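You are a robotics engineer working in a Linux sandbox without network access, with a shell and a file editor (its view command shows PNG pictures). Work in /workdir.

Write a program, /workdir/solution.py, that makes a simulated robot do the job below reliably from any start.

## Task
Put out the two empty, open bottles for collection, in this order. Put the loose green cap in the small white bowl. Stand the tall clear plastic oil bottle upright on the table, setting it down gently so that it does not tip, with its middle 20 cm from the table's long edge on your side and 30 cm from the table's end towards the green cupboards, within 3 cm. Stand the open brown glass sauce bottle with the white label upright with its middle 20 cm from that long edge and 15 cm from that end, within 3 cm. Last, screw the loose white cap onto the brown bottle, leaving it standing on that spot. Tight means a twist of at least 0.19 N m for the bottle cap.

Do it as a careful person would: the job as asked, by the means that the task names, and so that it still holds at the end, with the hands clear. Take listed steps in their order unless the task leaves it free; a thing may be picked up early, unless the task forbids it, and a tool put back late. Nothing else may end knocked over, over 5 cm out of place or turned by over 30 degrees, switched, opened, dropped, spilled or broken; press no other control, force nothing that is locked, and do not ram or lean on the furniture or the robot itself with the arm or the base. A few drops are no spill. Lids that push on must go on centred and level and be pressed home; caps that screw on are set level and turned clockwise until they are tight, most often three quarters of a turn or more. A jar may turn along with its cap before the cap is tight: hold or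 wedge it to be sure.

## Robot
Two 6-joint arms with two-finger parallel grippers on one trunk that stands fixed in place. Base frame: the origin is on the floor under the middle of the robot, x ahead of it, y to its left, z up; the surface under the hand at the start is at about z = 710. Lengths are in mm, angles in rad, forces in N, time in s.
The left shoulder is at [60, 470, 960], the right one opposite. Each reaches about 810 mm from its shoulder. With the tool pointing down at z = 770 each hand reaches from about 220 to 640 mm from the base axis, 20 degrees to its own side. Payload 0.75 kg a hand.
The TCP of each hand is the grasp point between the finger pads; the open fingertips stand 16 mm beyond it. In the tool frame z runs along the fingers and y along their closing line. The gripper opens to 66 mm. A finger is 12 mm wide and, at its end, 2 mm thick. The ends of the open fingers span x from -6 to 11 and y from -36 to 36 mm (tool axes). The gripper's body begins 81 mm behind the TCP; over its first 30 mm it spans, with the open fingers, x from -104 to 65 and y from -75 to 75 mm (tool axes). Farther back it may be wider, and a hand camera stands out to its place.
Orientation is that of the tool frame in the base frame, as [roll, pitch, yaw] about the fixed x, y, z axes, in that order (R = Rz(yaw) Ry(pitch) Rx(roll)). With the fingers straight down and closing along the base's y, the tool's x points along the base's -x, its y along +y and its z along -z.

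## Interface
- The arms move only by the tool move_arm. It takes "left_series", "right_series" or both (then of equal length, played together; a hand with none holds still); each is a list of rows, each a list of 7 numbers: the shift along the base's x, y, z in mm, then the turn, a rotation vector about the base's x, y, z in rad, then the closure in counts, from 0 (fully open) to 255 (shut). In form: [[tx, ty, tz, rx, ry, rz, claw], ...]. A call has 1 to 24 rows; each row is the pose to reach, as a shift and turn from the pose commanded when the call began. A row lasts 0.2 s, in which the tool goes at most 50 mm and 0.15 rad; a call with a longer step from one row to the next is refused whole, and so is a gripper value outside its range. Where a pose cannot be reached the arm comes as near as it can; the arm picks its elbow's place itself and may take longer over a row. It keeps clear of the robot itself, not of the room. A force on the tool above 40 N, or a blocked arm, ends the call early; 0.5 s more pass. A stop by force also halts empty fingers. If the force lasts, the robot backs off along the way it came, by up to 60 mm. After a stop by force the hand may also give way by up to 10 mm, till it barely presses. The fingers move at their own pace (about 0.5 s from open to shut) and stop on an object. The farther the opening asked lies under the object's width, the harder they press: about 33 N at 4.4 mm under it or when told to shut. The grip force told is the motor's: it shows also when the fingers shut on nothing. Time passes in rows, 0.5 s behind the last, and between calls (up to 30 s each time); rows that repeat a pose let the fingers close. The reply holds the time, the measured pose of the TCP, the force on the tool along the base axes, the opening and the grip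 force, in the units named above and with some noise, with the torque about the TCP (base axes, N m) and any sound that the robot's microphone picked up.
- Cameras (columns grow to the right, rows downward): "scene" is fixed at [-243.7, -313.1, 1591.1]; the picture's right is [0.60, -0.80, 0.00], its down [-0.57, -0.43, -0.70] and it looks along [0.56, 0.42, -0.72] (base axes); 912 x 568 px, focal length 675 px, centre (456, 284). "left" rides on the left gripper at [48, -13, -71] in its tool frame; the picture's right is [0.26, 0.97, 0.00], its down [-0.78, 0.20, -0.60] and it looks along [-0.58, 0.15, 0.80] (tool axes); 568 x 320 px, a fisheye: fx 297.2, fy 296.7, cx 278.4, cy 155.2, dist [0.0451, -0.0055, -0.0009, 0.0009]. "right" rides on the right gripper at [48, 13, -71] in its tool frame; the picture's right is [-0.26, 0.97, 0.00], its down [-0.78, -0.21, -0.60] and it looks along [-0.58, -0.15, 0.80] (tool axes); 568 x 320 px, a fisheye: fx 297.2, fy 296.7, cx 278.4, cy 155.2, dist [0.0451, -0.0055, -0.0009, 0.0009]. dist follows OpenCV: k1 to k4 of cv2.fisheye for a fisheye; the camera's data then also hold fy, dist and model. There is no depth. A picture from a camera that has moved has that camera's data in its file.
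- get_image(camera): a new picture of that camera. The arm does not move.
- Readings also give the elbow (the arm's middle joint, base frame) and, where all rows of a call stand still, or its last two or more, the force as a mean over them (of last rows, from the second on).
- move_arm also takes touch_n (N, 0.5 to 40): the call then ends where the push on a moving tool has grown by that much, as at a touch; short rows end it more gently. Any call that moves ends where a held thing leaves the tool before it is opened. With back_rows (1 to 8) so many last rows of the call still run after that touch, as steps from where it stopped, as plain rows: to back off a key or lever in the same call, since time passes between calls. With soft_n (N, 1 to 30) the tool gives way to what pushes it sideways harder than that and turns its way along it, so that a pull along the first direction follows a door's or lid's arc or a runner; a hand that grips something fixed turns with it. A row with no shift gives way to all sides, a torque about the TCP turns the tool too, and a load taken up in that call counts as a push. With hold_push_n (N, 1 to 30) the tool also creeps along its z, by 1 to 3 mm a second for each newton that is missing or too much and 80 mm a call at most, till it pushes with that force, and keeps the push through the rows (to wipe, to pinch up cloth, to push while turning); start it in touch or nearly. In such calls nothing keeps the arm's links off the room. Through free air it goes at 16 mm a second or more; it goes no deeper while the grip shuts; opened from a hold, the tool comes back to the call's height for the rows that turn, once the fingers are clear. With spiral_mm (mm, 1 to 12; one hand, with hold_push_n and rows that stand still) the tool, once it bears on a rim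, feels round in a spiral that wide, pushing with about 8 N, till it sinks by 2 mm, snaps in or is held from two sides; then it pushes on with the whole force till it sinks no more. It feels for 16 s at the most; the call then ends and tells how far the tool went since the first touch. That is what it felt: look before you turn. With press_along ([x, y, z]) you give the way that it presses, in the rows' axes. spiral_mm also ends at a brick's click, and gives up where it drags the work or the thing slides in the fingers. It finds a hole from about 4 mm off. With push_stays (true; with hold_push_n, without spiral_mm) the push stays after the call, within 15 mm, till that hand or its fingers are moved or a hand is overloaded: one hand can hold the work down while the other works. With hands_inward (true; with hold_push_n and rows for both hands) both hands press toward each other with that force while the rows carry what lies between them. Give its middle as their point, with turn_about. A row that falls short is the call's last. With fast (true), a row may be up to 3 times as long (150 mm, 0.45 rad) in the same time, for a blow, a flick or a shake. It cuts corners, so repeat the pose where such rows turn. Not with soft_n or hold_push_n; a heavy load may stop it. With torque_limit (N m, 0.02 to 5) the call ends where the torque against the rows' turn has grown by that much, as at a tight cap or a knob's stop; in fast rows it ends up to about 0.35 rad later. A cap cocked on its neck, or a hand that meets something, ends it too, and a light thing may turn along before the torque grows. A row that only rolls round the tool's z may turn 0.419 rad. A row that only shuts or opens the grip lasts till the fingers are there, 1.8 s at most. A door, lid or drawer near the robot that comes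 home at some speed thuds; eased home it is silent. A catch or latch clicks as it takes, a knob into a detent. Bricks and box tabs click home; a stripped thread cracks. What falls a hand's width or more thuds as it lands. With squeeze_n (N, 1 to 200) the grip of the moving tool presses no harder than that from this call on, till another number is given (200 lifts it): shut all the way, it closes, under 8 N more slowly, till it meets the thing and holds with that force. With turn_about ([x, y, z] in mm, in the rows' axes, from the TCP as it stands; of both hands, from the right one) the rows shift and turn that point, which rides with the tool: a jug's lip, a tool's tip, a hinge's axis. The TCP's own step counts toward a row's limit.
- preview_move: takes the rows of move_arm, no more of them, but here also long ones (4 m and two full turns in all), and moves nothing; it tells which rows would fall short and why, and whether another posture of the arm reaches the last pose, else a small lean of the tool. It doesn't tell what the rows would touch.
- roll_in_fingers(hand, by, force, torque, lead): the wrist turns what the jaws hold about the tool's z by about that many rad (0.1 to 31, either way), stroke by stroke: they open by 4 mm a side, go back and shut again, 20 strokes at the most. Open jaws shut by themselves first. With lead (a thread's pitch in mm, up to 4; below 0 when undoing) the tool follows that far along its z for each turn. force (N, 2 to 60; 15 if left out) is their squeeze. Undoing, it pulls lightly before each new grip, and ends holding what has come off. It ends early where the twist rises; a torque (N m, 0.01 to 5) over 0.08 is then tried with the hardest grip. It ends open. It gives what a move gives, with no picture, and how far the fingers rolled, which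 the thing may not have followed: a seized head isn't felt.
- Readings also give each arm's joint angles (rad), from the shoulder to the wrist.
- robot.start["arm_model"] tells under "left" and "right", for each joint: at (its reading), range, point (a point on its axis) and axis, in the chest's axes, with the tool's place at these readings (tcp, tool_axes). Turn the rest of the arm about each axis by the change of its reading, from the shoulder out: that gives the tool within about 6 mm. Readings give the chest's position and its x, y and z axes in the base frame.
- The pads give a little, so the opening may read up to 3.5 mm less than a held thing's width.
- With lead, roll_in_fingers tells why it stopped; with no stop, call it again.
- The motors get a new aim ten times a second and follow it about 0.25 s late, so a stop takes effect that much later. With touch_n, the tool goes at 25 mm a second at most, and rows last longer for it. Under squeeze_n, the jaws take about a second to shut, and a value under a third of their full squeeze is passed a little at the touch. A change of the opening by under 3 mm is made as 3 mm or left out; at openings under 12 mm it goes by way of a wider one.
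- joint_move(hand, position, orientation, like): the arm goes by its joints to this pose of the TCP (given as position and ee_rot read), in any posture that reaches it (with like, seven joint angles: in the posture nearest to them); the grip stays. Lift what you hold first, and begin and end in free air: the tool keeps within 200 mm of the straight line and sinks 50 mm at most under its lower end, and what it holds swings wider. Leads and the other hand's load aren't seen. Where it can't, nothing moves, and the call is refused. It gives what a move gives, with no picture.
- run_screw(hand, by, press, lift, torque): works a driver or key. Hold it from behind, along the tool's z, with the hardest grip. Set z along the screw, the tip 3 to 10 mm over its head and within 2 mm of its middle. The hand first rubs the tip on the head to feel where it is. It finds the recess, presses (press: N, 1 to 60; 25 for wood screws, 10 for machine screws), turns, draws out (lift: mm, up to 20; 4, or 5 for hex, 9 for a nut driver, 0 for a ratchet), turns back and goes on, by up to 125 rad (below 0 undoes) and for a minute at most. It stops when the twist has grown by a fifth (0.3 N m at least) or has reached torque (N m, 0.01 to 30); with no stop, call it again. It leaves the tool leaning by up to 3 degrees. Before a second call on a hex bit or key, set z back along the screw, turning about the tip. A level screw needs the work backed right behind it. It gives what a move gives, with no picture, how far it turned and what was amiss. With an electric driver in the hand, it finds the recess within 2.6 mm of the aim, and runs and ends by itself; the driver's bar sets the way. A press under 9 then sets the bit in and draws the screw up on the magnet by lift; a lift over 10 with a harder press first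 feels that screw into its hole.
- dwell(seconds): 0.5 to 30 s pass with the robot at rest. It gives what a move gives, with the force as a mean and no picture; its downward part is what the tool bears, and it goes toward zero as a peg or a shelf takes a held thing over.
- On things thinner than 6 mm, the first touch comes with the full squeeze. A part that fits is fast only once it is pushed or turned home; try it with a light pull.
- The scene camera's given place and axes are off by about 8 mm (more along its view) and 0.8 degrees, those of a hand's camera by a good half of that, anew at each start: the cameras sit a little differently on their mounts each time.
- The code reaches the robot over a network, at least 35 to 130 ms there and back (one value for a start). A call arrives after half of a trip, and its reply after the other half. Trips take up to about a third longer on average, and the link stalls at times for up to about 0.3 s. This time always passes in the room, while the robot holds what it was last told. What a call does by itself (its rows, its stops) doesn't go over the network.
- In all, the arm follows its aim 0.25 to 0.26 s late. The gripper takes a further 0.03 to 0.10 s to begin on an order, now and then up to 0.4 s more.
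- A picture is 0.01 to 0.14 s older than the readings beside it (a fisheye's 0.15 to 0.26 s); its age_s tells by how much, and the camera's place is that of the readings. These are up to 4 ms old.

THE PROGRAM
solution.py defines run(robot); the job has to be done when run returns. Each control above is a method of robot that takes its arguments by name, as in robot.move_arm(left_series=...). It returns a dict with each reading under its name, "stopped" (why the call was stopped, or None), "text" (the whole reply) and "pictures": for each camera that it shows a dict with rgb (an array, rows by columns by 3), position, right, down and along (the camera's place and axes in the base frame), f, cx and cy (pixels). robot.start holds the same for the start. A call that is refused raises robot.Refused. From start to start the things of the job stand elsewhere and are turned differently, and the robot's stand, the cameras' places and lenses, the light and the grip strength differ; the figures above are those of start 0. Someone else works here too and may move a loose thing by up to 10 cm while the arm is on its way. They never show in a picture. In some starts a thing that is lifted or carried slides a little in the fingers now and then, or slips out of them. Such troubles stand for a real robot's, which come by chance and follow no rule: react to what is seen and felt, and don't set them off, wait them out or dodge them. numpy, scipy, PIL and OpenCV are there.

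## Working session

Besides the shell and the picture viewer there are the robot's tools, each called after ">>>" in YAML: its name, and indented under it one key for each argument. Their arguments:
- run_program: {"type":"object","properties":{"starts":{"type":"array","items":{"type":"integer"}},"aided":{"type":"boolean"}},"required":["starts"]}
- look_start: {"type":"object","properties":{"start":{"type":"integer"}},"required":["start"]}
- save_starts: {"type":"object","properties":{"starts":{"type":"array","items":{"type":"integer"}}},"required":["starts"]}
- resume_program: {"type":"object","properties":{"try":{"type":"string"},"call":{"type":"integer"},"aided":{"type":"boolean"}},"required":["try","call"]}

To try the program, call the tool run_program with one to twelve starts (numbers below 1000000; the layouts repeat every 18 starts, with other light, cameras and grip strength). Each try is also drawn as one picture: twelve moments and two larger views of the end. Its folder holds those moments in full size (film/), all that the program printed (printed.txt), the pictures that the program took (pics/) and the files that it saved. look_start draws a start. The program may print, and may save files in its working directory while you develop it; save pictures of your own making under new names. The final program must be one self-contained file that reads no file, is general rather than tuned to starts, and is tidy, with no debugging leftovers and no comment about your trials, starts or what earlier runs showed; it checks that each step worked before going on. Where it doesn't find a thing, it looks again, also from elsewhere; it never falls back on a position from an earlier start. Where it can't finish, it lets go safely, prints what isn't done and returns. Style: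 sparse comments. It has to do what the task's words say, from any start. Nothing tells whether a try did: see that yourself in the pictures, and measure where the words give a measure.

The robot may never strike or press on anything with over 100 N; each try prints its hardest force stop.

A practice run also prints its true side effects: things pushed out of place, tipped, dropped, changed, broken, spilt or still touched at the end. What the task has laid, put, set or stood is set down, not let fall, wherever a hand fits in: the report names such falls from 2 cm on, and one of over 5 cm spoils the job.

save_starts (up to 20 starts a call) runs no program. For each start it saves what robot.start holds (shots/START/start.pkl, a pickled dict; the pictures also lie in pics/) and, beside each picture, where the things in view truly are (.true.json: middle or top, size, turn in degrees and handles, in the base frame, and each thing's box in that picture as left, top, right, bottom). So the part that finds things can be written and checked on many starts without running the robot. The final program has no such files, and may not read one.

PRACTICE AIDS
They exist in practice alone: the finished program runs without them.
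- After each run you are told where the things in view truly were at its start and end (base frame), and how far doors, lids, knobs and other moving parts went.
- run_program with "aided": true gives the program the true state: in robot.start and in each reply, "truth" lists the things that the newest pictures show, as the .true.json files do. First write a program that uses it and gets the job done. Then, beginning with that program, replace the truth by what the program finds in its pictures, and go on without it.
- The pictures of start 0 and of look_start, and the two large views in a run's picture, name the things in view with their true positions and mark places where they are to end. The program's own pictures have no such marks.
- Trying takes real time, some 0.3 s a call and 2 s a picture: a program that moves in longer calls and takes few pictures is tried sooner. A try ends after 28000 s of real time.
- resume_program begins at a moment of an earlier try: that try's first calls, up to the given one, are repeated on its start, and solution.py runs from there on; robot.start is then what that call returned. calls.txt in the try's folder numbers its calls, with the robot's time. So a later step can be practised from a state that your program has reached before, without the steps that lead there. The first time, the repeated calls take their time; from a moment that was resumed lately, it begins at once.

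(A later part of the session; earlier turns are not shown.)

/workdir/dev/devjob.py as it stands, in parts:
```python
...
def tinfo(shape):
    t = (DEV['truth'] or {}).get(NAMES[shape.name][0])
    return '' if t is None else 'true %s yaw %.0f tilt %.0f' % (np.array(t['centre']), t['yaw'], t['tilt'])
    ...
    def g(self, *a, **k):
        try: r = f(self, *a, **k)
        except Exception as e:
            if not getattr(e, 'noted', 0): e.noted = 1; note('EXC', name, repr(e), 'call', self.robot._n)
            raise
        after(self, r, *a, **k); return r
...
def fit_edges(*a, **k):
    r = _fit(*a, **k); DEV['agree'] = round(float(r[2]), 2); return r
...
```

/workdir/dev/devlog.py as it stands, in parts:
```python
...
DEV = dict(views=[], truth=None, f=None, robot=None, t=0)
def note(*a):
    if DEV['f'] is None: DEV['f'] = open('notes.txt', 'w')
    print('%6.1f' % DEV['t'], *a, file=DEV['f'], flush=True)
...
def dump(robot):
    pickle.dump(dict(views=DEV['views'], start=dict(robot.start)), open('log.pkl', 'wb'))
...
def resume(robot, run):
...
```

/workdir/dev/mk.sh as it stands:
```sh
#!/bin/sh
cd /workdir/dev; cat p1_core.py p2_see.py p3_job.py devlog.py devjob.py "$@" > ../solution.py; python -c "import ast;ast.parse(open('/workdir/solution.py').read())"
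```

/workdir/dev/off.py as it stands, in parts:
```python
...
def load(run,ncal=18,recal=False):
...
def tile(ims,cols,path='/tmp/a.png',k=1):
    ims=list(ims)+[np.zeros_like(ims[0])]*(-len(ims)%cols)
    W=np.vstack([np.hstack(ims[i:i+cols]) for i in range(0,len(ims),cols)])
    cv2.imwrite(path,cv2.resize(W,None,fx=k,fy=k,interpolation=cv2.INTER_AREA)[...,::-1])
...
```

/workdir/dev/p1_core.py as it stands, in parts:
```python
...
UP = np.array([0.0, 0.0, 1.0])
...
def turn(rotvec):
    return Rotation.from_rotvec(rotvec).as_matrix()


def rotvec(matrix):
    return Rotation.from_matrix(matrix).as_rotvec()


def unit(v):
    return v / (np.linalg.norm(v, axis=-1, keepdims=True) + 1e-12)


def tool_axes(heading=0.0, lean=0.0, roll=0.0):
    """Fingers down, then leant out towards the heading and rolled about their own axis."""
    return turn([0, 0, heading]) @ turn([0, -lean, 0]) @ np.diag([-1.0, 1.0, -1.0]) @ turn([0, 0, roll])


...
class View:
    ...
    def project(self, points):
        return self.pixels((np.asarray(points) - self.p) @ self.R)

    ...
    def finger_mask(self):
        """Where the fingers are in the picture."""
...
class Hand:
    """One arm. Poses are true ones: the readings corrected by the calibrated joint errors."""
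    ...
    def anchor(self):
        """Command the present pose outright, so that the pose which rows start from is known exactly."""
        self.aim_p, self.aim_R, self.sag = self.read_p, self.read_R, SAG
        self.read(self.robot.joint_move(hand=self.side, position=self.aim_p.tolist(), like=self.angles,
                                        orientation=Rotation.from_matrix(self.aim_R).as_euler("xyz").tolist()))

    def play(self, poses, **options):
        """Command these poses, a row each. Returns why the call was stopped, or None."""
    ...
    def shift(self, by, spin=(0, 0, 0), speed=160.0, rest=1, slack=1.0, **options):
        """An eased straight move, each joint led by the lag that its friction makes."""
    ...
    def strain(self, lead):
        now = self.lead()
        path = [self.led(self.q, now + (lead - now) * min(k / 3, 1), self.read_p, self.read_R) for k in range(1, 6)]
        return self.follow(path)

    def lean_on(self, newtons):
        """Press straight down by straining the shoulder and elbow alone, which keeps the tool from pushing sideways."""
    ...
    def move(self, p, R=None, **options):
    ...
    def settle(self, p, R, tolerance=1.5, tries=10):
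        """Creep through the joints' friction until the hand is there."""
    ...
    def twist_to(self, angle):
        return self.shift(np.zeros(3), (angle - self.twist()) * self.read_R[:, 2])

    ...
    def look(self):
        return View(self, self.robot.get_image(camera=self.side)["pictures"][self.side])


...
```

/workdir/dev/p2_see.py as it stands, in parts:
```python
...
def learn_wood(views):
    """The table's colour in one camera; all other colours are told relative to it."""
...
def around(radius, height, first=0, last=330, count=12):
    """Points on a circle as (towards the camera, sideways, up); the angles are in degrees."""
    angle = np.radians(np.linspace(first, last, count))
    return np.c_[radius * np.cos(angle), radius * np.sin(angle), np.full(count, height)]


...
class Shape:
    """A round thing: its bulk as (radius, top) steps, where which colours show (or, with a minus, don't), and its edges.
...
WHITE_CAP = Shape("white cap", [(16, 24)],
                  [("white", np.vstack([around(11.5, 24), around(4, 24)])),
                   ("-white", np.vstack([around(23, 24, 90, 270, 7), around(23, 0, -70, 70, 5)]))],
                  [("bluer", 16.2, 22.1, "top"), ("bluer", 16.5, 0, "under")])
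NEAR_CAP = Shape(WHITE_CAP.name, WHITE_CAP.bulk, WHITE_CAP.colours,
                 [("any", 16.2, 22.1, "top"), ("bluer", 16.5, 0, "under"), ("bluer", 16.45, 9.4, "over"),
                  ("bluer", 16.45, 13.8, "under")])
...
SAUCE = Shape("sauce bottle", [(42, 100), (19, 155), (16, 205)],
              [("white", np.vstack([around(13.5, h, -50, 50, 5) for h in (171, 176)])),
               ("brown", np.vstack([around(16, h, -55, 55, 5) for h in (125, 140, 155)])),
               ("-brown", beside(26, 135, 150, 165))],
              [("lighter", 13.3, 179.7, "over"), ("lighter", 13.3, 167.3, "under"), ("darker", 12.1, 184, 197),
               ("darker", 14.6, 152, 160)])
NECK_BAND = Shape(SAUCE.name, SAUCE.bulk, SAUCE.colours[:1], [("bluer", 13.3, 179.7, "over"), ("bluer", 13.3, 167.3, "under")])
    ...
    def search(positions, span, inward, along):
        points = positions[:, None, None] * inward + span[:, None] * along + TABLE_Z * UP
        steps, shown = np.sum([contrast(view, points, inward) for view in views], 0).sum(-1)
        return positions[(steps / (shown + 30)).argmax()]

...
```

```bash
cd /workdir; grep -n " 36[0-9]\.[0-9] s\| 38[0-9]\.[0-9] s" runs/020_start6/calls.txt | head -30 | tr '\n' ';'; cd dev; cat > e1.py <<'E'
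def run(robot):
    L, h = resume(robot, '020_start6')
    h.aim_p, h.aim_R, h.sag = h.read_p, h.read_R, np.zeros(6)
    def show(tag):
        h.look(); note(tag, 'z %.1f' % h.p[2], h.p[:2], 'F', h.force, 'Tz %.2f' % (h.torque @ h.read_R[:, 2]), 'q6 %.3f' % h.q[5], tinfo(WHITE_CAP), tinfo(SAUCE))
    for press in (6, 12, 18, 24, 30, 34):
        h.strain(np.zeros(6))
        h.twist_to(0.5); show('back')
        h.lean_on(press)
        for k in range(4):
            Hand.play(h, [(h.aim_p, h.aim_R @ turn([0, 0, a])) for a in (0.07, 0.14, 0.2, 0.2, 0.2)]); show('   p%d' % press)
E
./mk.sh e1.py
```

```text
267:267 361.2 s move_arm;268:268 362.8 s move_arm;269:269 364.5 s move_arm;270:270 364.6 s get_image;271:271 366.1 s move_arm;272:272 367.7 s move_arm;273:273 369.3 s move_arm;280:280 381.3 s move_arm;281:281 382.9 s move_arm;282:282 384.4 s move_arm;283:283 385.8 s move_arm;284:284 385.8 s get_image;285:285 387.4 s move_arm;286:286 388.8 s move_arm;
```

>>> resume_program:
  try: "020_start6"
  call: 284
  aided: true

```text
start 6: the program ran to its end; ended at 494 s after 90 calls; force stops 0; side effects: sauce is still touched; sauce/cap is still touched; picture: runs/021_start6/film.png
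truly, at the start (base frame, mm): lid middle [243.0, 120.0, 719.0], turned -90.0 degrees; small bowl middle [338.0, 174.0, 732.0], turned 21.0 degrees; sunflower oil bottle middle [493.0, 40.0, 846.0], turned -90.0 degrees; arm mounting strip top [340.0, 400.0, 710.0], turned -90.0 degrees; fish sauce bottle middle [583.0, -202.0, 810.0], turned 129.0 degrees; bottle cap middle [340.0, -190.0, 722.0], turned -90.0 degrees; wooden pestle middle [543.0, 329.0, 851.0], turned -69.0 degrees; wooden mortar middle [523.0, 300.0, 794.0], turned 150.0 degrees
truly, at the end (base frame, mm): lid middle [340.0, 172.0, 726.0], turned 171.0 degrees; small bowl middle [340.0, 171.0, 732.0], turned 21.0 degrees; sunflower oil bottle middle [400.0, 48.0, 846.0], turned -96.0 degrees; arm mounting strip top [340.0, 400.0, 710.0], turned -90.0 degrees; fish sauce bottle middle [363.0, -122.0, 811.0], turned -172.0 degrees; bottle cap middle [361.0, -121.0, 903.0], turned -131.0 degrees; wooden pestle middle [543.0, 329.0, 851.0], turned -69.0 degrees; wooden mortar middle [523.0, 300.0, 794.0], turned 150.0 degrees
truly, parts that move: dial turns from 0 (shut) to 355 (open) degrees: 0 at the start, 0 to 0 on the way, 0 at the end
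```

```bash
cd /workdir; grep -v "lean\|TEXT" runs/021_start6/notes.txt | cut -c1-190
```

```text
 395.4 back z 908.4 [ 399.6 -102.3] F [-8.5 -8.5  2.4] Tz 0.08 q6 0.485 true [403. -96. 903.] yaw -77 tilt 0 true [403. -96. 810.] yaw -118 tilt 0
 404.8    p6 z 908.0 [ 398.8 -102.2] F [3.2 3.3 7. ] Tz -0.13 q6 0.665 true [402. -95. 903.] yaw -88 tilt 0 true [402. -95. 810.] yaw -129 tilt 0
 406.4    p6 z 908.4 [ 398.5 -100.9] F [5.8 7.2 8. ] Tz -0.16 q6 0.864 true [402. -94. 903.] yaw -99 tilt 0 true [402. -94. 810.] yaw -140 tilt 0
 408.1    p6 z 908.2 [ 398.2 -100.3] F [10.2 11.9  9.9] Tz -0.14 q6 1.063 true [402. -93. 903.] yaw -110 tilt 0 true [402. -94. 810.] yaw -151 tilt 0
 409.7    p6 z 908.3 [ 398.3 -100.3] F [8.4 9.9 8.8] Tz -0.16 q6 1.260 true [402. -93. 903.] yaw -121 tilt 0 true [402. -93. 810.] yaw -163 tilt 0
 414.7 back z 912.2 [ 394.2 -105.8] F [-7.5 -8.7 -4.5] Tz 0.07 q6 0.490 true [398. -99. 906.] yaw -78 tilt 1 true [396. -98. 814.] yaw -119 tilt 1
 424.1    p12 z 908.3 [ 394.  -105.5] F [ 5.5  5.7 13. ] Tz -0.13 q6 0.677 true [397. -99. 903.] yaw -89 tilt 0 true [397. -98. 810.] yaw -130 tilt 0
 425.8    p12 z 908.2 [ 393.9 -105.7] F [ 8.5  7.8 14.4] Tz -0.18 q6 0.871 true [397. -99. 903.] yaw -100 tilt 0 true [397. -99. 810.] yaw -141 tilt 0
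 427.4    p12 z 908.0 [ 391.7 -104. ] F [ 7.1  7.6 13.4] Tz -0.20 q6 1.070 true [395. -97. 903.] yaw -111 tilt 0 true [395. -97. 810.] yaw -153 tilt 0
 429.0    p12 z 907.8 [ 391.3 -103.2] F [ 9.8 11.6 14.4] Tz -0.22 q6 1.262 true [395. -97. 903.] yaw -122 tilt 0 true [395. -97. 810.] yaw -163 tilt 0
 434.0 back z 911.3 [ 387.3 -108.5] F [-6.  -6.4 -2.7] Tz 0.05 q6 0.490 true [ 390. -102.  906.] yaw -79 tilt 3 true [389. -98. 813.] yaw -121 tilt 3
 438.8    p18 z 908.1 [ 385.6 -107.4] F [ 9.1  9.7 19.8] Tz -0.09 q6 0.679 true [ 388. -101.  903.] yaw -90 tilt 2 true [390. -99. 811.] yaw -131 tilt 2
 440.4    p18 z 908.0 [ 386.8 -108.9] F [ 5.2  4.1 17.2] Tz -0.11 q6 0.878 true [ 390. -102.  903.] yaw -102 tilt 1 true [ 391. -102.  810.] yaw -143 tilt 1
 442.0    p18 z 907.6 [ 386.7 -110. ] F [10.2  7.5 21.1] Tz -0.08 q6 1.079 true [ 389. -103.  903.] yaw -113 tilt 1 true [ 390. -105.  810.] yaw -154 tilt 1
 443.6    p18 z 907.3 [ 384.4 -108.6] F [ 4.5  3.8 19.2] Tz -0.17 q6 1.278 true [ 387. -102.  903.] yaw -124 tilt 1 true [ 387. -103.  810.] yaw -165 tilt 1
 448.6 back z 910.8 [ 379.6 -115. ] F [-10.4 -11.4  -4.7] Tz 0.08 q6 0.496 true [ 383. -108.  906.] yaw -81 tilt 3 true [ 380. -104.  814.] yaw -122 tilt 3
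 456.5    p24 z 907.1 [ 376.5 -112.3] F [ 8.4 10.3 26.6] Tz -0.14 q6 0.682 true [ 379. -106.  903.] yaw -92 tilt 1 true [ 380. -104.  811.] yaw -133 tilt 1
 458.1    p24 z 906.4 [ 378.1 -113.4] F [ 6.   5.4 23.9] Tz -0.09 q6 0.883 true [ 381. -107.  903.] yaw -103 tilt 1 true [ 382. -107.  810.] yaw -145 tilt 1
 459.8    p24 z 905.9 [ 377.9 -115.2] F [ 5.4  3.6 25.4] Tz -0.23 q6 1.072 true [ 381. -109.  903.] yaw -114 tilt 0 true [ 381. -109.  810.] yaw -155 tilt 0
 461.4    p24 z 905.5 [ 375.4 -113.7] F [ 1.2  1.4 22.9] Tz -0.39 q6 1.262 true [ 378. -107.  902.] yaw -124 tilt 0 true [ 378. -107.  810.] yaw -165 tilt 0
 466.4 back z 909.1 [ 370.3 -119.8] F [-6.1 -6.3 -3.1] Tz 0.03 q6 0.494 true [ 373. -114.  906.] yaw -81 tilt 5 true [ 369. -107.  814.] yaw -123 tilt 5
 472.7    p30 z 905.2 [ 365.6 -116.4] F [ 5.1  6.8 29.2] Tz -0.19 q6 0.681 true [ 367. -110.  903.] yaw -92 tilt 2 true [ 369. -107.  811.] yaw -134 tilt 2
 474.3    p30 z 904.7 [ 367.2 -116.9] F [11.7 11.8 32. ] Tz -0.11 q6 0.881 true [ 369. -110.  903.] yaw -104 tilt 2 true [ 371. -109.  811.] yaw -145 tilt 2
 475.9    p30 z 903.9 [ 369.6 -119.7] F [15.3 12.3 32.5] Tz -0.19 q6 1.077 true [ 372. -113.  903.] yaw -115 tilt 1 true [ 373. -113.  810.] yaw -157 tilt 1
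 477.6    p30 z 902.4 [ 368.  -121.1] F [ 3.4  0.4 26.8] Tz -0.30 q6 1.274 true [ 370. -115.  902.] yaw -125 tilt 0 true [ 370. -115.  810.] yaw -166 tilt 0
 482.6 back z 906.8 [ 363.2 -126.4] F [-12.2 -11.   -4.6] Tz 0.02 q6 0.496 true [ 366. -121.  907.] yaw -83 tilt 6 true [ 361. -112.  815.] yaw -124 tilt 6
 488.9    p34 z 896.9 [ 354.5 -126.7] F [ 1.3  3.3 30.3] Tz -0.09 q6 0.688 true [ 356. -121.  904.] yaw -93 tilt 5 true [ 358. -113.  812.] yaw -135 tilt 5
 490.5    p34 z 891.6 [ 354.2 -126.1] F [ 6.8  9.4 26.3] Tz -0.23 q6 0.880 true [ 357. -120.  904.] yaw -104 tilt 4 true [ 360. -115.  812.] yaw -146 tilt 4
 492.1    p34 z 891.5 [ 355.  -124.6] F [11.2 13.7 27.2] Tz -0.25 q6 1.075 true [ 357. -118.  904.] yaw -116 tilt 3 true [ 362. -116.  811.] yaw -157 tilt 3
 493.7    p34 z 890.3 [ 358.  -127.6] F [13.5 12.4 25.8] Tz -0.21 q6 1.276 true [ 361. -121.  903.] yaw -131 tilt 1 true [ 363. -122.  811.] yaw -172 tilt 1
```

```bash
cd /workdir/dev; cat > e2.py <<'E'
def run(robot):
    L, h = resume(robot, '020_start8')
    h.aim_p, h.aim_R, h.sag = h.read_p, h.read_R, np.zeros(6)
    def show(tag):
        h.look(); t = DEV['truth']
        note(tag, h.p, 'F', h.force, 'q6 %.3f' % h.q[5], tinfo(WHITE_CAP), tinfo(SAUCE))
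    show('start'); note(DEV['truth']['bottle cap'])
    h.lean_on(10); show('lean')
    for k in range(6):
        Hand.play(h, [(h.aim_p, h.aim_R @ turn([0, 0, a])) for a in (0.1, 0.2, 0.3, 0.3, 0.3)]); show('   turn')
    dump(robot)
E
./mk.sh e2.py
```

```text
(no output)
```

>>> resume_program:
  try: "020_start8"
  call: 238
  aided: true

```text
start 8: the program ran to its end; ended at 342 s after 20 calls; force stops 0; side effects: sauce/cap is still touched; picture: runs/022_start8/film.png
truly, at the start (base frame, mm): lid middle [330.0, 170.0, 719.0], turned -90.0 degrees; small bowl middle [382.0, 396.0, 732.0], turned -82.0 degrees; sunflower oil bottle middle [580.0, 90.0, 846.0], turned -90.0 degrees; arm mounting strip top [340.0, 450.0, 710.0], turned -90.0 degrees; fish sauce bottle middle [489.0, -76.0, 810.0], turned -10.0 degrees; bottle cap middle [340.0, -140.0, 722.0], turned -90.0 degrees
truly, at the end (base frame, mm): lid middle [387.0, 399.0, 726.0], turned -45.0 degrees; small bowl middle [384.0, 397.0, 732.0], turned -82.0 degrees; sunflower oil bottle middle [407.0, 97.0, 846.0], turned -98.0 degrees; arm mounting strip top [340.0, 450.0, 710.0], turned -90.0 degrees; fish sauce bottle middle [422.0, -58.0, 812.0], turned -4.0 degrees; bottle cap middle [409.0, -52.0, 924.0], turned -71.0 degrees; wooden pestle middle [630.0, 379.0, 850.0], turned -69.0 degrees
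truly, parts that move: dial turns from 0 (shut) to 355 (open) degrees: 0 at the start, 0 to 0 on the way, 0 at the end; gas knob turns from 0 (shut) to 100 (open) degrees: 0 at the start, 0 to 0 on the way, 0 at the end; cartridge cover turns from 0 (shut) to 100 (open) degrees: -0 at the start, -0 to -0 on the way, -0 at the end
```

```bash
cd /workdir; grep -v "TEXT" runs/022_start8/notes.txt | cut -c1-250
```

```text
 323.9 start [417.  -55.6 958.3] F [-16.6 -18.6  -7.5] q6 -2.747 true [417. -50. 945.] yaw 32 tilt 1 true [418. -51. 810.] yaw -2 tilt 0
 323.9 {'name': 'bottle cap', 'centre': [417.0, -50.0, 945.0], 'size': [32.0, 32.0, 24.0], 'yaw': 32.0, 'tilt': 1, 'foot_top_z': [932.0, 957.0]}
 331.9   lean 10 [413.3 -59.1 936. ]  F [18.6 20.2 19.6] T [-18.  21.   3.] w 30.6 q6 -2.735
 331.9 lean [413.3 -59.1 936. ] F [18.6 20.2 19.6] q6 -2.735 true [413. -54. 922.] yaw 31 tilt 2 true [418. -51. 810.] yaw -2 tilt 0
 333.6    turn [410.7 -58.1 935.9] F [-2.5 -1.2  9.9] q6 -2.445 true [410. -53. 922.] yaw 15 tilt 3 true [418. -51. 810.] yaw -2 tilt 0
 335.2    turn [408.9 -57.1 936.4] F [-15.5 -15.7   4. ] q6 -2.142 true [408. -53. 923.] yaw -2 tilt 3 true [418. -51. 810.] yaw -2 tilt 0
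 336.9    turn [408.9 -57.1 937. ] F [-17.9 -19.    2.5] q6 -1.838 true [408. -52. 923.] yaw -20 tilt 4 true [420. -53. 811.] yaw -2 tilt 1
 338.6    turn [409.1 -56.6 937.1] F [-6.6 -5.3  9.1] q6 -1.539 true [408. -52. 924.] yaw -37 tilt 4 true [421. -54. 811.] yaw -3 tilt 2
 340.2    turn [409.3 -56.2 937.5] F [-0.4  2.1 12.3] q6 -1.237 true [408. -51. 924.] yaw -54 tilt 5 true [422. -55. 811.] yaw -4 tilt 3
 341.9    turn [409.5 -57.2 938.1] F [-18.6 -20.2   3.1] q6 -0.939 true [409. -52. 924.] yaw -71 tilt 5 true [422. -58. 812.] yaw -4 tilt 4
```

```bash
cd /workdir/dev; cat > e2.py <<'E'
def run(robot):
    L, h = resume(robot, '020_start8')
    h.aim_p, h.aim_R, h.sag = h.read_p, h.read_R, np.zeros(6)
    def show(tag):
        h.look(); t = DEV['truth']
        note(tag, h.p, 'F', h.force, 'q6 %.3f' % h.q[5], tinfo(WHITE_CAP), tinfo(SAUCE))
    show('start')
    robot.get_image(camera='scene')
    dump(robot)
E
./mk.sh e2.py; sed -n 226,240p ../runs/020_start8/calls.txt | tr '\n' ';'
```

```text
226 312.3 s move_arm;227 313.4 s move_arm;228 314.3 s move_arm;229 315.5 s move_arm;230 315.8 s get_image;231 317.2 s move_arm;232 317.3 s get_image;233 318.1 s move_arm;234 318.9 s move_arm;235 319.6 s move_arm;236 320.4 s move_arm;237 321.2 s move_arm;238 322.8 s move_arm;239 322.9 s get_image;240 323.0 s get_image;
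```

>>> resume_program:
  try: "020_start8"
  call: 237
  aided: true

```text
start 8: the program ran to its end; ended at 323 s after 3 calls; force stops 0; side effects: sauce/cap is still touched; picture: runs/023_start8/film.png
truly, at the start (base frame, mm): lid middle [330.0, 170.0, 719.0], turned -90.0 degrees; small bowl middle [382.0, 396.0, 732.0], turned -82.0 degrees; sunflower oil bottle middle [580.0, 90.0, 846.0], turned -90.0 degrees; arm mounting strip top [340.0, 450.0, 710.0], turned -90.0 degrees; fish sauce bottle middle [489.0, -76.0, 810.0], turned -10.0 degrees; bottle cap middle [340.0, -140.0, 722.0], turned -90.0 degrees
truly, at the end (base frame, mm): lid middle [387.0, 399.0, 726.0], turned -45.0 degrees; small bowl middle [384.0, 397.0, 732.0], turned -82.0 degrees; sunflower oil bottle middle [407.0, 97.0, 846.0], turned -98.0 degrees; arm mounting strip top [340.0, 450.0, 710.0], turned -90.0 degrees; fish sauce bottle middle [418.0, -50.0, 810.0], turned -2.0 degrees; bottle cap middle [417.0, -51.0, 922.0], turned 32.0 degrees; wooden pestle middle [630.0, 379.0, 850.0], turned -69.0 degrees; egg middle [822.0, -89.0, 751.0], turned -107.0 degrees
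truly, parts that move: dial turns from 0 (shut) to 355 (open) degrees: 0 at the start, 0 to 0 on the way, 0 at the end; gas knob turns from 0 (shut) to 100 (open) degrees: 0 at the start, 0 to 0 on the way, 0 at the end; cartridge cover turns from 0 (shut) to 100 (open) degrees: -0 at the start, -0 to -0 on the way, -0 at the end
```

```bash
cd /workdir; grep -v "TEXT" runs/023_start8/notes.txt | cut -c1-250; ls runs/023_start8 runs/023_start8/pics | head -30
```

```text
 322.3 start [417.2 -56.  935.5] F [19.  20.7  9.8] q6 -2.751 true [417. -51. 922.] yaw 32 tilt 1 true [418. -50. 810.] yaw -2 tilt 0
runs/023_start8:
calls.txt
film
film.png
log.pkl
notes.txt
pics
printed.txt
solution.py

runs/023_start8/pics:
274_right.json
274_right.png
275_scene.json
275_scene.png
```

```bash
cd /workdir/dev; cat > c12.py <<'E'
from off import *
ims=[]
for run,idx in [('020_start8',[66,68,69]),('020_start2',[64,65,67]),('020_start6',None),('020_start7',None)]:
    H,V,T=load(run)
    for h in H.values(): learn_wood([v for v in V[:18] if v.hand is h])
    if idx is None:
        idx=[i for i,v in enumerate(V) if 'bottle cap' in v.truth and 930<v.truth['bottle cap']['centre'][2]<962 and v.tool_p[0]>380][:3]
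    for i in idx:
        v=V[i]; v.maps=None
        b=np.array(v.truth['fish sauce bottle']['centre']) if 'fish sauce bottle' in v.truth else None
        k=4; im=cv2.resize(v.rgb,None,fx=k,fy=k,interpolation=cv2.INTER_CUBIC)
        ims.append(im[0:110*k,225*k:335*k].copy()); print(run,i,v.q[5].round(2),v.tool_p)
tile(ims,3)
E
python c12.py
```

```text
020_start8 66 -0.73 [418.  -59.7 973.9]
020_start8 68 -2.74 [417.8 -56.9 960.3]
020_start8 69 -2.75 [418.2 -58.7 946.8]
020_start2 64 -0.99 [402.2 -48.9 968.2]
020_start2 65 -2.74 [404. -49. 961.]
020_start2 67 -2.75 [405.1 -56.  944.8]
020_start6 68 0.72 [401.3 -96.2 967.8]
020_start6 69 -2.74 [398.2 -99.1 959.5]
020_start6 70 -2.76 [ 396.6 -101.1  957.4]
020_start7 66 -1.11 [ 449.4 -148.6  969.4]
020_start7 67 -2.75 [ 450.5 -149.3  962. ]
020_start7 68 -2.76 [ 450.8 -157.4  957.8]
```

View /tmp/a.png

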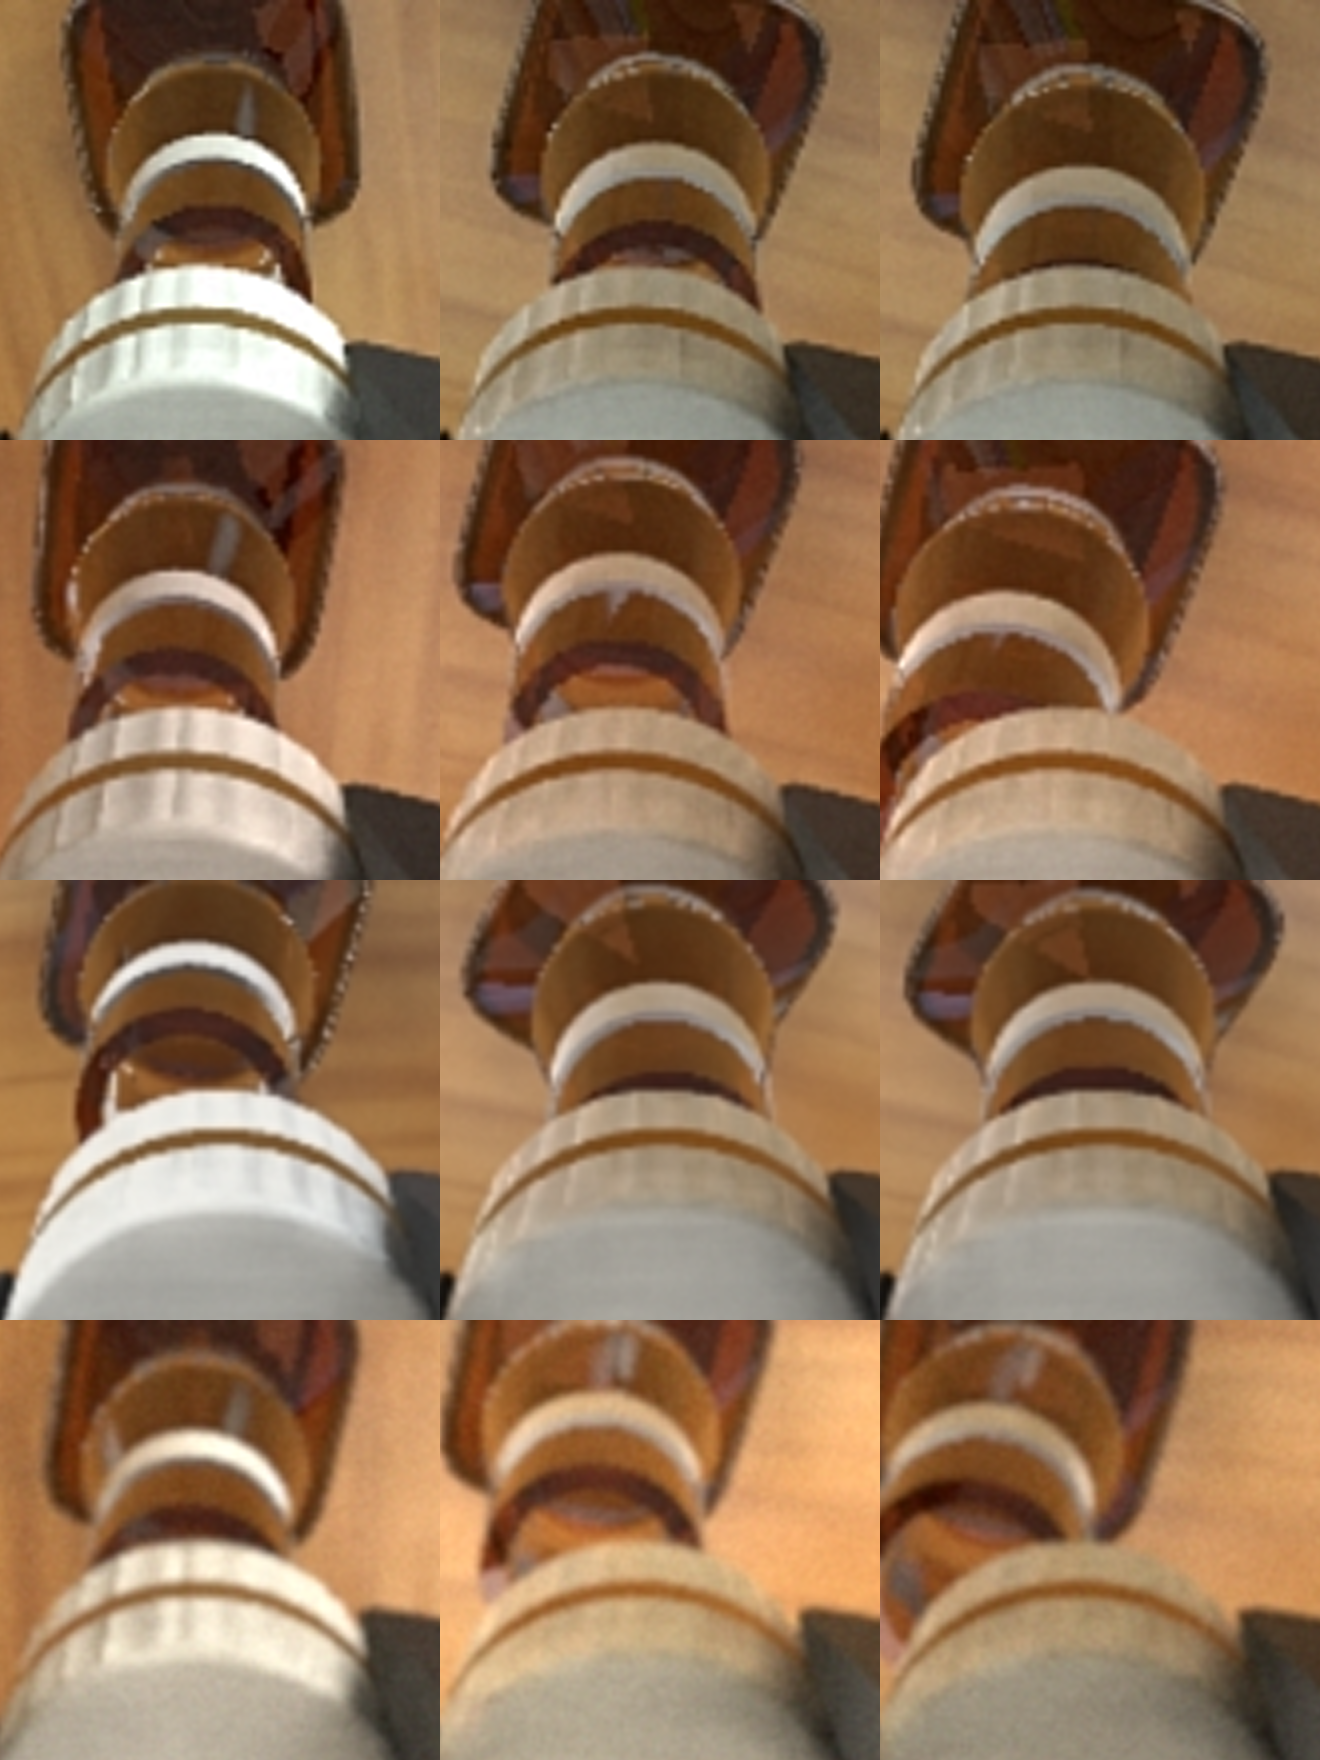

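```bash
cd /workdir/dev; cat > c13.py <<'E'
from off import *
import pickle
def hide(view,foot,axis=UP):
    pts=np.vstack([around(18,h,count=24,last=345) for h in (-0.7,24)])+foot
    hull=cv2.convexHull(view.project(pts).astype(np.float32)).round().astype(np.int32)
    view.clear=(~view.finger_mask()).astype(np.uint8); cv2.fillConvexPoly(view.clear,hull,0)
D=[]
for run in ['019_start%d'%i for i in range(4)]+['020_start%d'%i for i in (0,1,2,6,7,8)]:
    H,V,T=load(run)
    for h in H.values(): learn_wood([v for v in V[:18] if v.hand is h])
    sunk=None
    for i,v in enumerate(V):
        t=v.truth
        if 'bottle cap' not in t or v.hand.side!='right' or not 28<v.opening<33: continue
        c=np.array(t['bottle cap']['centre'])-[0,0,12]
        if np.linalg.norm(c[:2]-v.tool_p[:2])>14 or abs(v.tool_p[2]-c[2]-24)>14: continue
        v.maps=v.clear=None
        foot,_,a=fit_edges(NEAR_CAP,[v],v.tool_p+v.tool_R@[0.5,0,24],(6,6,6))
        if c[2]<712: sunk=foot[2]-710; continue
        if 'fish sauce bottle' not in t or c[2]<909 or sunk is None: continue
        b=np.array(t['fish sauce bottle']['centre'])-[0,0,100]
        if np.linalg.norm((b-c)[:2])>14 or t['fish sauce bottle']['tilt']>0: continue
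        hide(v,foot)
        D.append((run,i,v,foot,c,b,sunk))
print(len(D))
def evalu(shape,verbose=False):
    E=[]
    for run,i,v,foot,c,b,sunk in D:
        guess=np.r_[(b+foot-c)[:2],710+sunk]
        f,_,a=fit_edges(shape,[v],guess,(10,10,0.3),reach=2.5)
        e=(f-guess)[:2]; fr=unit((v.p-f)[:2]); E.append((e@fr,e@[-fr[1],fr[0]],a,c[2]-910,foot[2]-c[2]-sunk))
    E=np.array(E)
    if verbose:
        runs=np.array([d[0] for d in D])
        for r in sorted(set(runs)): print('   ',r,(runs==r).sum(),E[runs==r].mean(0).round(2).tolist())
    return 'along %.2f sd %.2f across %.2f sd %.2f agree %.2f min %.2f'%(E[:,0].mean(),E[:,0].std(),E[:,1].mean(),E[:,1].std(),E[:,2].mean(),E[:,2].min())
S=lambda *e:Shape('n',SAUCE.bulk,[],list(e))
print('both',evalu(NECK_BAND,True))
for im in ('bluer','lighter'):
  print(im,'under',evalu(S((im,13.3,167.3,'under'))))
  print(im,'over',evalu(S((im,13.3,179.7,'over'))))
for r in (12.1,13): print('mouth',r,evalu(S(('darker',r,200,'under'))))
pickle.dump(None,open('/tmp/x','wb'))
E
python c13.py
```

```text
66
    019_start0 5 [0.0, 0.05, 0.73, 25.0, -1.58]
    019_start1 5 [-0.63, 0.51, 0.63, 21.2, 0.01]
    019_start2 5 [-0.08, 0.06, 0.65, 20.6, -0.48]
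    019_start3 5 [-0.05, -0.74, 0.66, 27.6, -1.42]
    020_start0 4 [-0.52, -0.51, 0.61, 24.25, -1.48]
    020_start1 4 [-0.42, 0.08, 0.62, 24.0, -0.1]
    020_start2 4 [0.38, -0.2, 0.62, 24.5, -0.52]
    020_start6 4 [0.12, 0.48, 0.65, 23.5, -1.06]
    020_start7 6 [-0.4, 0.26, 0.58, 25.5, -0.56]
    020_start8 24 [-0.4, 0.35, 0.63, 23.5, -0.56]
both along -0.27 sd 0.68 across 0.13 sd 0.53 agree 0.64 min 0.38
bluer under along 0.75 sd 0.52 across 0.16 sd 0.47 agree 1.00 min 1.00
bluer over along -0.93 sd 0.72 across 0.14 sd 0.50 agree 0.94 min 0.00
lighter under along 0.74 sd 0.52 across 0.15 sd 0.47 agree 1.00 min 1.00
lighter over along -0.81 sd 0.71 across 0.13 sd 0.49 agree 0.93 min 0.00
mouth 12.1 along 0.43 sd 0.50 across 0.09 sd 0.36 agree 0.64 min 0.00
mouth 13 along -0.20 sd 0.79 across 0.10 sd 0.39 agree 0.67 min 0.00
```

```bash
cd /workdir/dev; sed -i '/^print(.both.,evalu/,$d' c13.py; cat >> c13.py <<'E'
if __name__=='__main__':
  A=S(('bluer',14.05,167.3,'under'),('bluer',12.4,179.7,'over'))
  B=S(('bluer',14.05,167.3,'under'),('darker',12.55,200,'under'))
  C=S(('bluer',14.05,167.3,'under'),('bluer',12.4,179.7,'over'),('darker',12.55,200,'under'))
  U=S(('bluer',14.05,167.3,'under'))
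  for n,s in zip('ABCU',(A,B,C,U)): print(n,evalu(s,n in 'BU'))
  for n,s in zip('AC',(A,C)):
    bad=0; second=[]
    for run,i,v,foot,c,b,sunk in D:
        guess=np.r_[(b+foot-c)[:2],710+sunk]; steps=np.arange(-18,19,6)+1.7
        fits=[fit_edges(s,[v],guess+[x,y,0],(10,10,0.3),reach=4) for x in steps for y in steps]
        f,_,a=max(fits,key=lambda f:f[2]); bad+=np.linalg.norm((f-guess)[:2])>2.5
        second.append((a,max([g[2] for g in fits if np.linalg.norm((g[0]-guess)[:2])>3]+[0])))
    second=np.array(second); print(n,'bad',bad,'best min %.2f'%second[:,0].min(),'second',np.sort(second[:,1])[-8:].round(2).tolist())
E
time python c13.py
```

```text
66
A along -0.02 sd 0.60 across 0.14 sd 0.49 agree 1.00 min 0.93
    019_start0 5 [-0.13, 0.01, 1.0, 25.0, -1.58]
    019_start1 5 [-0.37, 0.3, 0.99, 21.2, 0.01]
    019_start2 5 [0.02, 0.02, 0.99, 20.6, -0.48]
    019_start3 5 [0.17, -0.56, 1.0, 27.6, -1.42]
    020_start0 4 [-0.21, -0.59, 0.99, 24.25, -1.48]
    020_start1 4 [-0.12, 0.01, 0.97, 24.0, -0.1]
    020_start2 4 [0.6, 0.03, 0.98, 24.5, -0.52]
    020_start6 4 [0.2, 0.35, 1.0, 23.5, -1.06]
    020_start7 6 [-0.07, 0.6, 1.0, 25.5, -0.56]
    020_start8 24 [-0.1, 0.33, 1.0, 23.5, -0.56]
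B along -0.04 sd 0.48 across 0.14 sd 0.43 agree 1.00 min 0.89
C along -0.01 sd 0.52 across 0.14 sd 0.44 agree 0.99 min 0.81
    019_start0 5 [-0.24, 0.02, 1.0, 25.0, -1.58]
    019_start1 5 [-0.44, 0.39, 1.0, 21.2, 0.01]
    019_start2 5 [-0.05, 0.04, 1.0, 20.6, -0.48]
    019_start3 5 [-0.01, -0.61, 1.0, 27.6, -1.42]
    020_start0 4 [-0.34, -0.67, 1.0, 24.25, -1.48]
    020_start1 4 [-0.2, 0.11, 1.0, 24.0, -0.1]
    020_start2 4 [0.49, 0.01, 1.0, 24.5, -0.52]
    020_start6 4 [0.19, 0.35, 1.0, 23.5, -1.06]
    020_start7 6 [-0.17, 0.58, 1.0, 25.5, -0.56]
    020_start8 24 [-0.21, 0.36, 1.0, 23.5, -0.56]
U along -0.14 sd 0.52 across 0.16 sd 0.47 agree 1.00 min 1.00
A bad 1 best min 0.93 second [0.93, 0.93, 0.93, 0.93, 0.96, 0.96, 0.96, 1.0]
C bad 1 best min 0.83 second [0.71, 0.71, 0.75, 0.75, 0.75, 0.75, 0.85, 1.0]
real	0m38.951s
user	0m37.733s
sys	0m1.408s
```

```bash
cd /workdir/dev; cat > e3.py <<'E'
def run(robot):
    L, h = resume(robot, '020_start8')
    h.aim_p, h.aim_R, h.sag = h.read_p, h.read_R, np.zeros(6)
    h.shift(30 * UP); h.anchor()
    R = tool_axes(np.arctan2(-h.R[0, 1], h.R[1, 1]))
    base = np.array([452., -88, 936])
    h.move(base + 30 * UP, R)
    rng = np.random.default_rng(0)
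    def descend(t, step, gain, slack, rest, tilt):
        out = []
        for _ in range(30):
            if h.p[2] < t[2] - 3: break
            h.shift(np.r_[gain * (t - h.p)[:2], -step], tilt * rotvec(R @ h.R.T), rest=rest, slack=slack)
            out.append(h.p - t)
        out = np.array(out); k = np.argsort(out[:, 2])
        return np.array([np.interp(0, out[k, 2], out[k, i]) for i in (0, 1)]), out
    for name, top, args, hover in (('now', 11, (2.5, .7, .7, 0, 0), 0), ('high', 24, (2.5, .7, .7, 0, 0), 0), ('fine', 16, (1.5, .5, .7, 1, 0), 0), ('hover', 4, (1.5, .5, .7, 1, 0), 1)):
        E = []
        for k in range(5):
            t = base + np.r_[rng.uniform(-2, 2, 2), 0]
            h.shift(22 * UP, speed=50)
            h.settle(t + max(top, 11) * UP, R, 2.5, tries=4)
            if hover: h.settle(t + top * UP, R, 0.6, tries=12)
            e, out = descend(t, *args); E.append(e)
            if k == 0: note(name, out.T)
        note('==', name, np.array(E).T, 'rms %.2f' % np.sqrt((np.array(E) ** 2).sum(1).mean()), robot._n)
E
./mk.sh e3.py
```

```text
(no output)
```

>>> resume_program:
  try: "020_start8"
  call: 237

```text
start 8: the program crashed; ended at 565 s after 244 calls; force stops 0; side effects: sauce/cap is still touched; picture: runs/024_start8/film.png
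truly, at the start (base frame, mm): lid middle [330.0, 170.0, 719.0], turned -90.0 degrees; small bowl middle [382.0, 396.0, 732.0], turned -82.0 degrees; sunflower oil bottle middle [580.0, 90.0, 846.0], turned -90.0 degrees; arm mounting strip top [340.0, 450.0, 710.0], turned -90.0 degrees; fish sauce bottle middle [489.0, -76.0, 810.0], turned -10.0 degrees; bottle cap middle [340.0, -140.0, 722.0], turned -90.0 degrees
truly, at the end (base frame, mm): lid middle [387.0, 399.0, 726.0], turned -45.0 degrees; small bowl middle [384.0, 397.0, 732.0], turned -82.0 degrees; sunflower oil bottle middle [407.0, 97.0, 846.0], turned -98.0 degrees; arm mounting strip top [340.0, 450.0, 710.0], turned -90.0 degrees; fish sauce bottle middle [418.0, -51.0, 810.0], turned -2.0 degrees; bottle cap middle [451.0, -84.0, 918.0], turned 32.0 degrees; egg middle [822.0, -89.0, 751.0], turned -107.0 degrees; lime middle [800.0, 70.0, 733.0], turned -70.0 degrees; egg middle [857.0, -83.0, 777.0], turned 138.0 degrees; wooden pestle middle [630.0, 379.0, 850.0], turned -69.0 degrees; egg middle [858.0, -60.0, 745.0], turned -91.0 degrees; egg middle [860.0, -122.0, 750.0], turned 147.0 degrees
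Traceback (most recent call last):
  File "solution.py", line 1308, in run
    e, out = descend(t, *args); E.append(e)
             ~~~~~~~^^^^^^^^^^
  File "solution.py", line 1299, in descend
    out = np.array(out); k = np.argsort(out[:, 2])
                                        ~~~^^^^^^
IndexError: too many indices for array: array is 1-dimensional, but 2 were indexed
```

```bash
cd /workdir; grep -v "TEXT" runs/024_start8/notes.txt | cut -c1-250
```

```text
 336.3 now [[-0.   0.2 -0.  -0.4  0.7  0.3 -0.3]
 [ 0.1  0.1 -0.5 -0.4  0.8  1.   0.4]
 [10.9  5.6  2.6  0.1 -1.7 -2.  -5.4]]
 375.5 == now [[-0.4 -0.1  0.7 -0.4  0.5]
 [-0.3  0.5  0.3 -0.   0.4]] rms 0.57 56
 388.3 high [[-0.1  0.2 -0.5 -0.2 -0.  -0.7 -0.2 -0.4 -0.2 -0.7]
 [-0.6  0.3  1.2  0.7  1.1  0.3 -0.3 -0.4 -0.6  0.5]
 [23.4 22.1 16.7 14.2 13.6  7.2  3.3  1.1 -2.3 -3.3]]
 434.8 == high [[-0.3  0.4  0.6  0.2  0. ]
 [-0.5  0.5  0.2  0.2 -0.3]] rms 0.50 122
 455.7 fine [[ 0.1 -0.8 -0.5 -0.7 -0.5 -0.3  0.4  1.5  1.1  0.2  0.4  0.1  0.3 -0.1  0.1]
 [-0.6 -0.8 -1.1 -0.9 -0.7 -0.4  0.2  1.5  1.7  0.4  0.2 -0.1 -0.1  0.1 -0.3]
 [15.1 12.   9.  10.4 10.4 10.1  9.4  6.9  7.   3.7  2.3  0.3 -0.7 -2.7 -3.5]]
 513.3 == fine [[ 0.1  0.9  0.  -0.3 -0.4]
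 [-0.1  0.   0.  -0.  -0.5]] rms 0.51 197
 528.6 hover [[-0.1  0.2  0.1 -0.3]
 [-0.3  0.2  0.4 -0.3]
 [ 2.4  1.1 -1.8 -4.9]]
```

```bash
cd /workdir; for s in 0 1 2 4 5 6 7 8; do grep LOWERED runs/020_start$s/notes.txt | awk '{printf "%s ", $3}'; echo; done; cat runs/020_start*/notes.txt | grep "  hold v" | python -c "
import sys,re,collections
D=collections.defaultdict(list)
for l in sys.stdin:
    m=re.search(r'hold v\d+ (\w+ \w+) .* w (\S+) .* fit (\S+)',l); D[m[1]].append((float(m[3]),float(m[2])))
for k,v in D.items(): print(k,len(v),sorted(a for a,b in v)[:10],'w',min(b for a,b in v),max(b for a,b in v))
"; cat runs/020_start*/notes.txt | grep "  spot v" | python -c "
import sys,re,collections
D=collections.defaultdict(list)
for l in sys.stdin:
    m=re.search(r'spot v\d+ (\w+ \w+) .* fit (\S+)',l); D[m[1]].append(float(m[2]))
for k,v in D.items(): print(k,len(v),sorted(v)[:16])
"; cat dev/c10.py
```

```text
0.1 0.6 1.0 -1.0 
2.4 1.7 1.2 -0.9 
0.3 -0.4 -0.8 1.3 
0.1 
8.8 -0.6 -0.3 
7.2 0.5 -0.5 -1.3 
3.5 -0.4 0.3 -0.4 0.0 
4.2 -0.8 28.9 16.9 16.7 22.0 16.3 16.8 16.9 -0.2 5.1 
green cap 45 [0.46, 0.54, 0.67, 0.68, 0.69, 0.76, 0.76, 0.79, 0.79, 0.81] w 35.0 35.6
oil bottle 35 [0.15, 0.29, 0.52, 0.76, 0.76, 0.86, 0.9, 0.91, 0.94, 0.94] w 29.0 31.2
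sauce bottle 36 [0.43, 0.57, 0.62, 0.63, 0.65, 0.68, 0.69, 0.71, 0.72, 0.73] w 25.1 28.4
white cap 71 [0.86, 0.86, 0.88, 0.89, 0.89, 0.89, 0.89, 0.89, 0.89, 0.89] w 30.6 31.2
green cap 32 [0.62, 0.72, 0.72, 0.72, 0.72, 0.72, 0.72, 0.74, 0.84, 0.88, 0.96, 1.0, 1.0, 1.0, 1.0, 1.0]
white bowl 8 [0.82, 0.88, 1.0, 1.0, 1.0, 1.0, 1.0, 1.0]
oil bottle 49 [0.62, 0.88, 0.9, 0.9, 0.9, 0.9, 0.9, 0.93, 0.93, 0.93, 0.93, 0.93, 0.95, 0.95, 0.95, 0.95]
sauce bottle 42 [0.77, 0.77, 0.8, 0.82, 0.82, 0.82, 0.84, 0.86, 0.86, 0.86, 0.86, 0.86, 0.89, 0.89, 0.91, 0.91]
white cap 38 [0.22, 0.22, 0.23, 0.24, 0.26, 0.27, 0.28, 0.28, 0.29, 0.35, 0.36, 0.37, 0.81, 0.83, 0.83, 0.85]
from off import *
import re
NM={'lid':GREEN_CAP,'bottle cap':WHITE_CAP,'small bowl':BOWL,'sunflower oil bottle':OIL,'fish sauce bottle':SAUCE}
for run in sys.argv[1:]:
    H,V,T=load(run)
    for h in H.values(): learn_wood([v for v in V[:18] if v.hand is h])
    G=[];cur=[]
    for i,v in enumerate(V):
        for n,t in v.truth.items(): T[n]=np.array(t.get('centre',t.get('top')))
        if i>=18 and v.tool_p[2]>1025 and v.opening>55: cur.append(v)
        elif cur: G.append((cur[:6] if len(cur)<12 else cur[:3],dict(T))); cur=[]
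    for vs,T in G:
        print(run[-1],len(vs),end=': ')
        for n,sh in NM.items():
            p=T[n][:2]; a,va,sa=best_place(sh,vs,p-9,p+9,3); b,vb,sb=best_place(sh,vs,p-132,p+132,6)
            ag=fit_edges(sh,sb,np.r_[b,710])[2] if sb else 0
            print('%s %.1f/%d'%(n[:4],va,len(sa)),('FAR %s %.1f/%d a%.2f'%((b-p).round(),vb,len(sb),ag) if apart(b,p)>15 and sb else 'a%.2f'%ag),end=' | ')
        print()
```

```bash
cd /workdir; grep -v "head pan" runs/020_start8/notes.txt | cut -c1-190 | sed -n '/TOOK sauce/,/AROUND/p'; cat runs/020_start8/printed.txt; for s in 5 6; do grep -v "head pan" runs/020_start$s/notes.txt | cut -c1-190 | grep -m1 -B3 -A3 LOWERED; done
```

```text
 225.9 TOOK sauce bottle call 166
 225.9 ROUTE [(486, -82, 730), (443, -68, 730), (401, -55, 730)]
 227.2   hold v52 sauce bottle pt [3.9 0.5 0.7] w 27.4 foot [485.  -82.1 722.9] err [-2.  -7.1 -0.1] fit 0.91 true [487. -75. 823.] yaw -10 tilt 0
 228.9   hold v53 sauce bottle pt [ 0.4 -0.5  3. ] w 25.1 foot [445.3 -69.7 738.4] err [-2.7 -3.7 27.4] fit 0.43 true [448. -66. 811.] yaw -7 tilt 2
 230.6   hold v54 sauce bottle pt [-4.4 -0.4  5.1] w 25.1 foot [411.4 -50.4 739.5] err [-1.6 -0.4 28.5] fit 0.57 true [413. -50. 811.] yaw -2 tilt 3
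 233.0 LOWERED 28.9 [399.8 -58.1 915.9] F [10.2  8.5 18.6] call 175
 240.3 RELEASED call 180
 240.3   spot v55 sauce bottle [417.6 -57.8 709.8] err [-0.4 -6.8 -0.2] fit 0.95 true [418. -51. 810.] yaw -2 tilt 0
 262.5 AROUND ['white cap', 'sauce bottle'] call 191 mortar [607. 338.] e[ -3. -12.] | green c [393. 395.] e[ 6. -4.] | white b [388. 392.] e[ 4. -5.] | oil bot [405.  96.] e[-2. -1.] | sauc
Trouble: the white cap did not go over the bottle's mouth.
Trouble: the right hand cannot reach [ 428.  -30. 1006.].
Trouble: the right hand cannot reach [ 452.  -42. 1042.].
Trouble: the right hand cannot reach [ 452.  -42. 1042.].
Trouble: the right hand cannot reach [ 452.  -42. 1042.].
Trouble: the right hand cannot reach [ 452.  -42. 1042.].
Trouble: the right hand cannot reach [ 452.  -42. 1042.].
Trouble: the right hand cannot reach [ 452.  -42. 1042.].
Trouble: the right hand cannot reach [ 452.  -42. 1042.].
Trouble: the right hand cannot reach [ 452.  -42. 1042.].
Trouble: the right hand cannot reach [ 452.  -42. 1042.].
Not done: screw the white cap tight.
 119.2   hold v25 green cap pt [3.  0.4 8.9] w 35.5 foot [356.6 258.6 762.2] err [-1.4 -2.4 -0.8] fit 1.0 true [358. 261. 772.] yaw -71 tilt 0
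 121.2   hold v26 green cap pt [ 4.9 -0.8  0.2] w 35.5 foot [362.8 306.6 771.5] err [-4.2 -2.4  8.5] fit 0.69 true [367. 309. 772.] yaw -65 tilt 0
 121.2   spot v26 white bowl [365.8 307.2 709.2] err [-1.2 -2.8 -0.8] fit 1.0 true [367. 310. 732.] yaw -20 tilt 0
 133.8 LOWERED 8.8 [372.2 305.7 736.6] F [ 3.5  3.  26.8] call 89
 139.9 RELEASED call 93
 139.9   spot v27 green cap [371.9 305.7 715.6] err [-1.1 -3.3 -1.4] fit 0.72 true [373. 309. 726.] yaw -64 tilt 0
 150.7 AROUND ['oil bottle'] call 100 mortar [609. 297.] e[-1. -3.] | green c [372. 306.] e[-1. -3.] | white b [366. 307.] e[-4. -2.] | oil bot [573.  36.] e[-7. -4.] | sauce b [ 615. -144.]
 109.4   hold v24 green cap pt [4.9 0.4 6.2] w 35.5 foot [305.9 152.5 760.7] err [-1.1 -4.5 -0.3] fit 0.94 true [307. 157. 770.] yaw -156 tilt 0
 112.4   hold v25 green cap pt [5.3 0.9 5.6] w 35.5 foot [338.4 167.7 761.1] err [ 0.4 -5.3  0.1] fit 0.97 true [338. 173. 770.] yaw 171 tilt 0
 112.4   spot v25 white bowl [338.6 168.8 709.6] err [ 0.6 -5.2 -0.4] fit 1.0 true [338. 174. 732.] yaw 21 tilt 0
 123.2 LOWERED 7.2 [340.8 161.7 737.3] F [ 4.2 -3.7 20.8] call 80
 133.7 RELEASED call 84
 133.7   spot v26 green cap [341.1 165.6 713.2] err [ 1.1 -6.4 -3.8] fit 0.88 true [340. 172. 726.] yaw 171 tilt 0
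 151.5 AROUND ['oil bottle'] call 92 mortar [524. 294.] e[ 1. -6.] | green c [341. 166.] e[ 1. -6.] | white b [339. 169.] e[-1. -2.] | oil bot [491.  32.] e[-2. -8.] | sauce b [ 578. -211.] 
```

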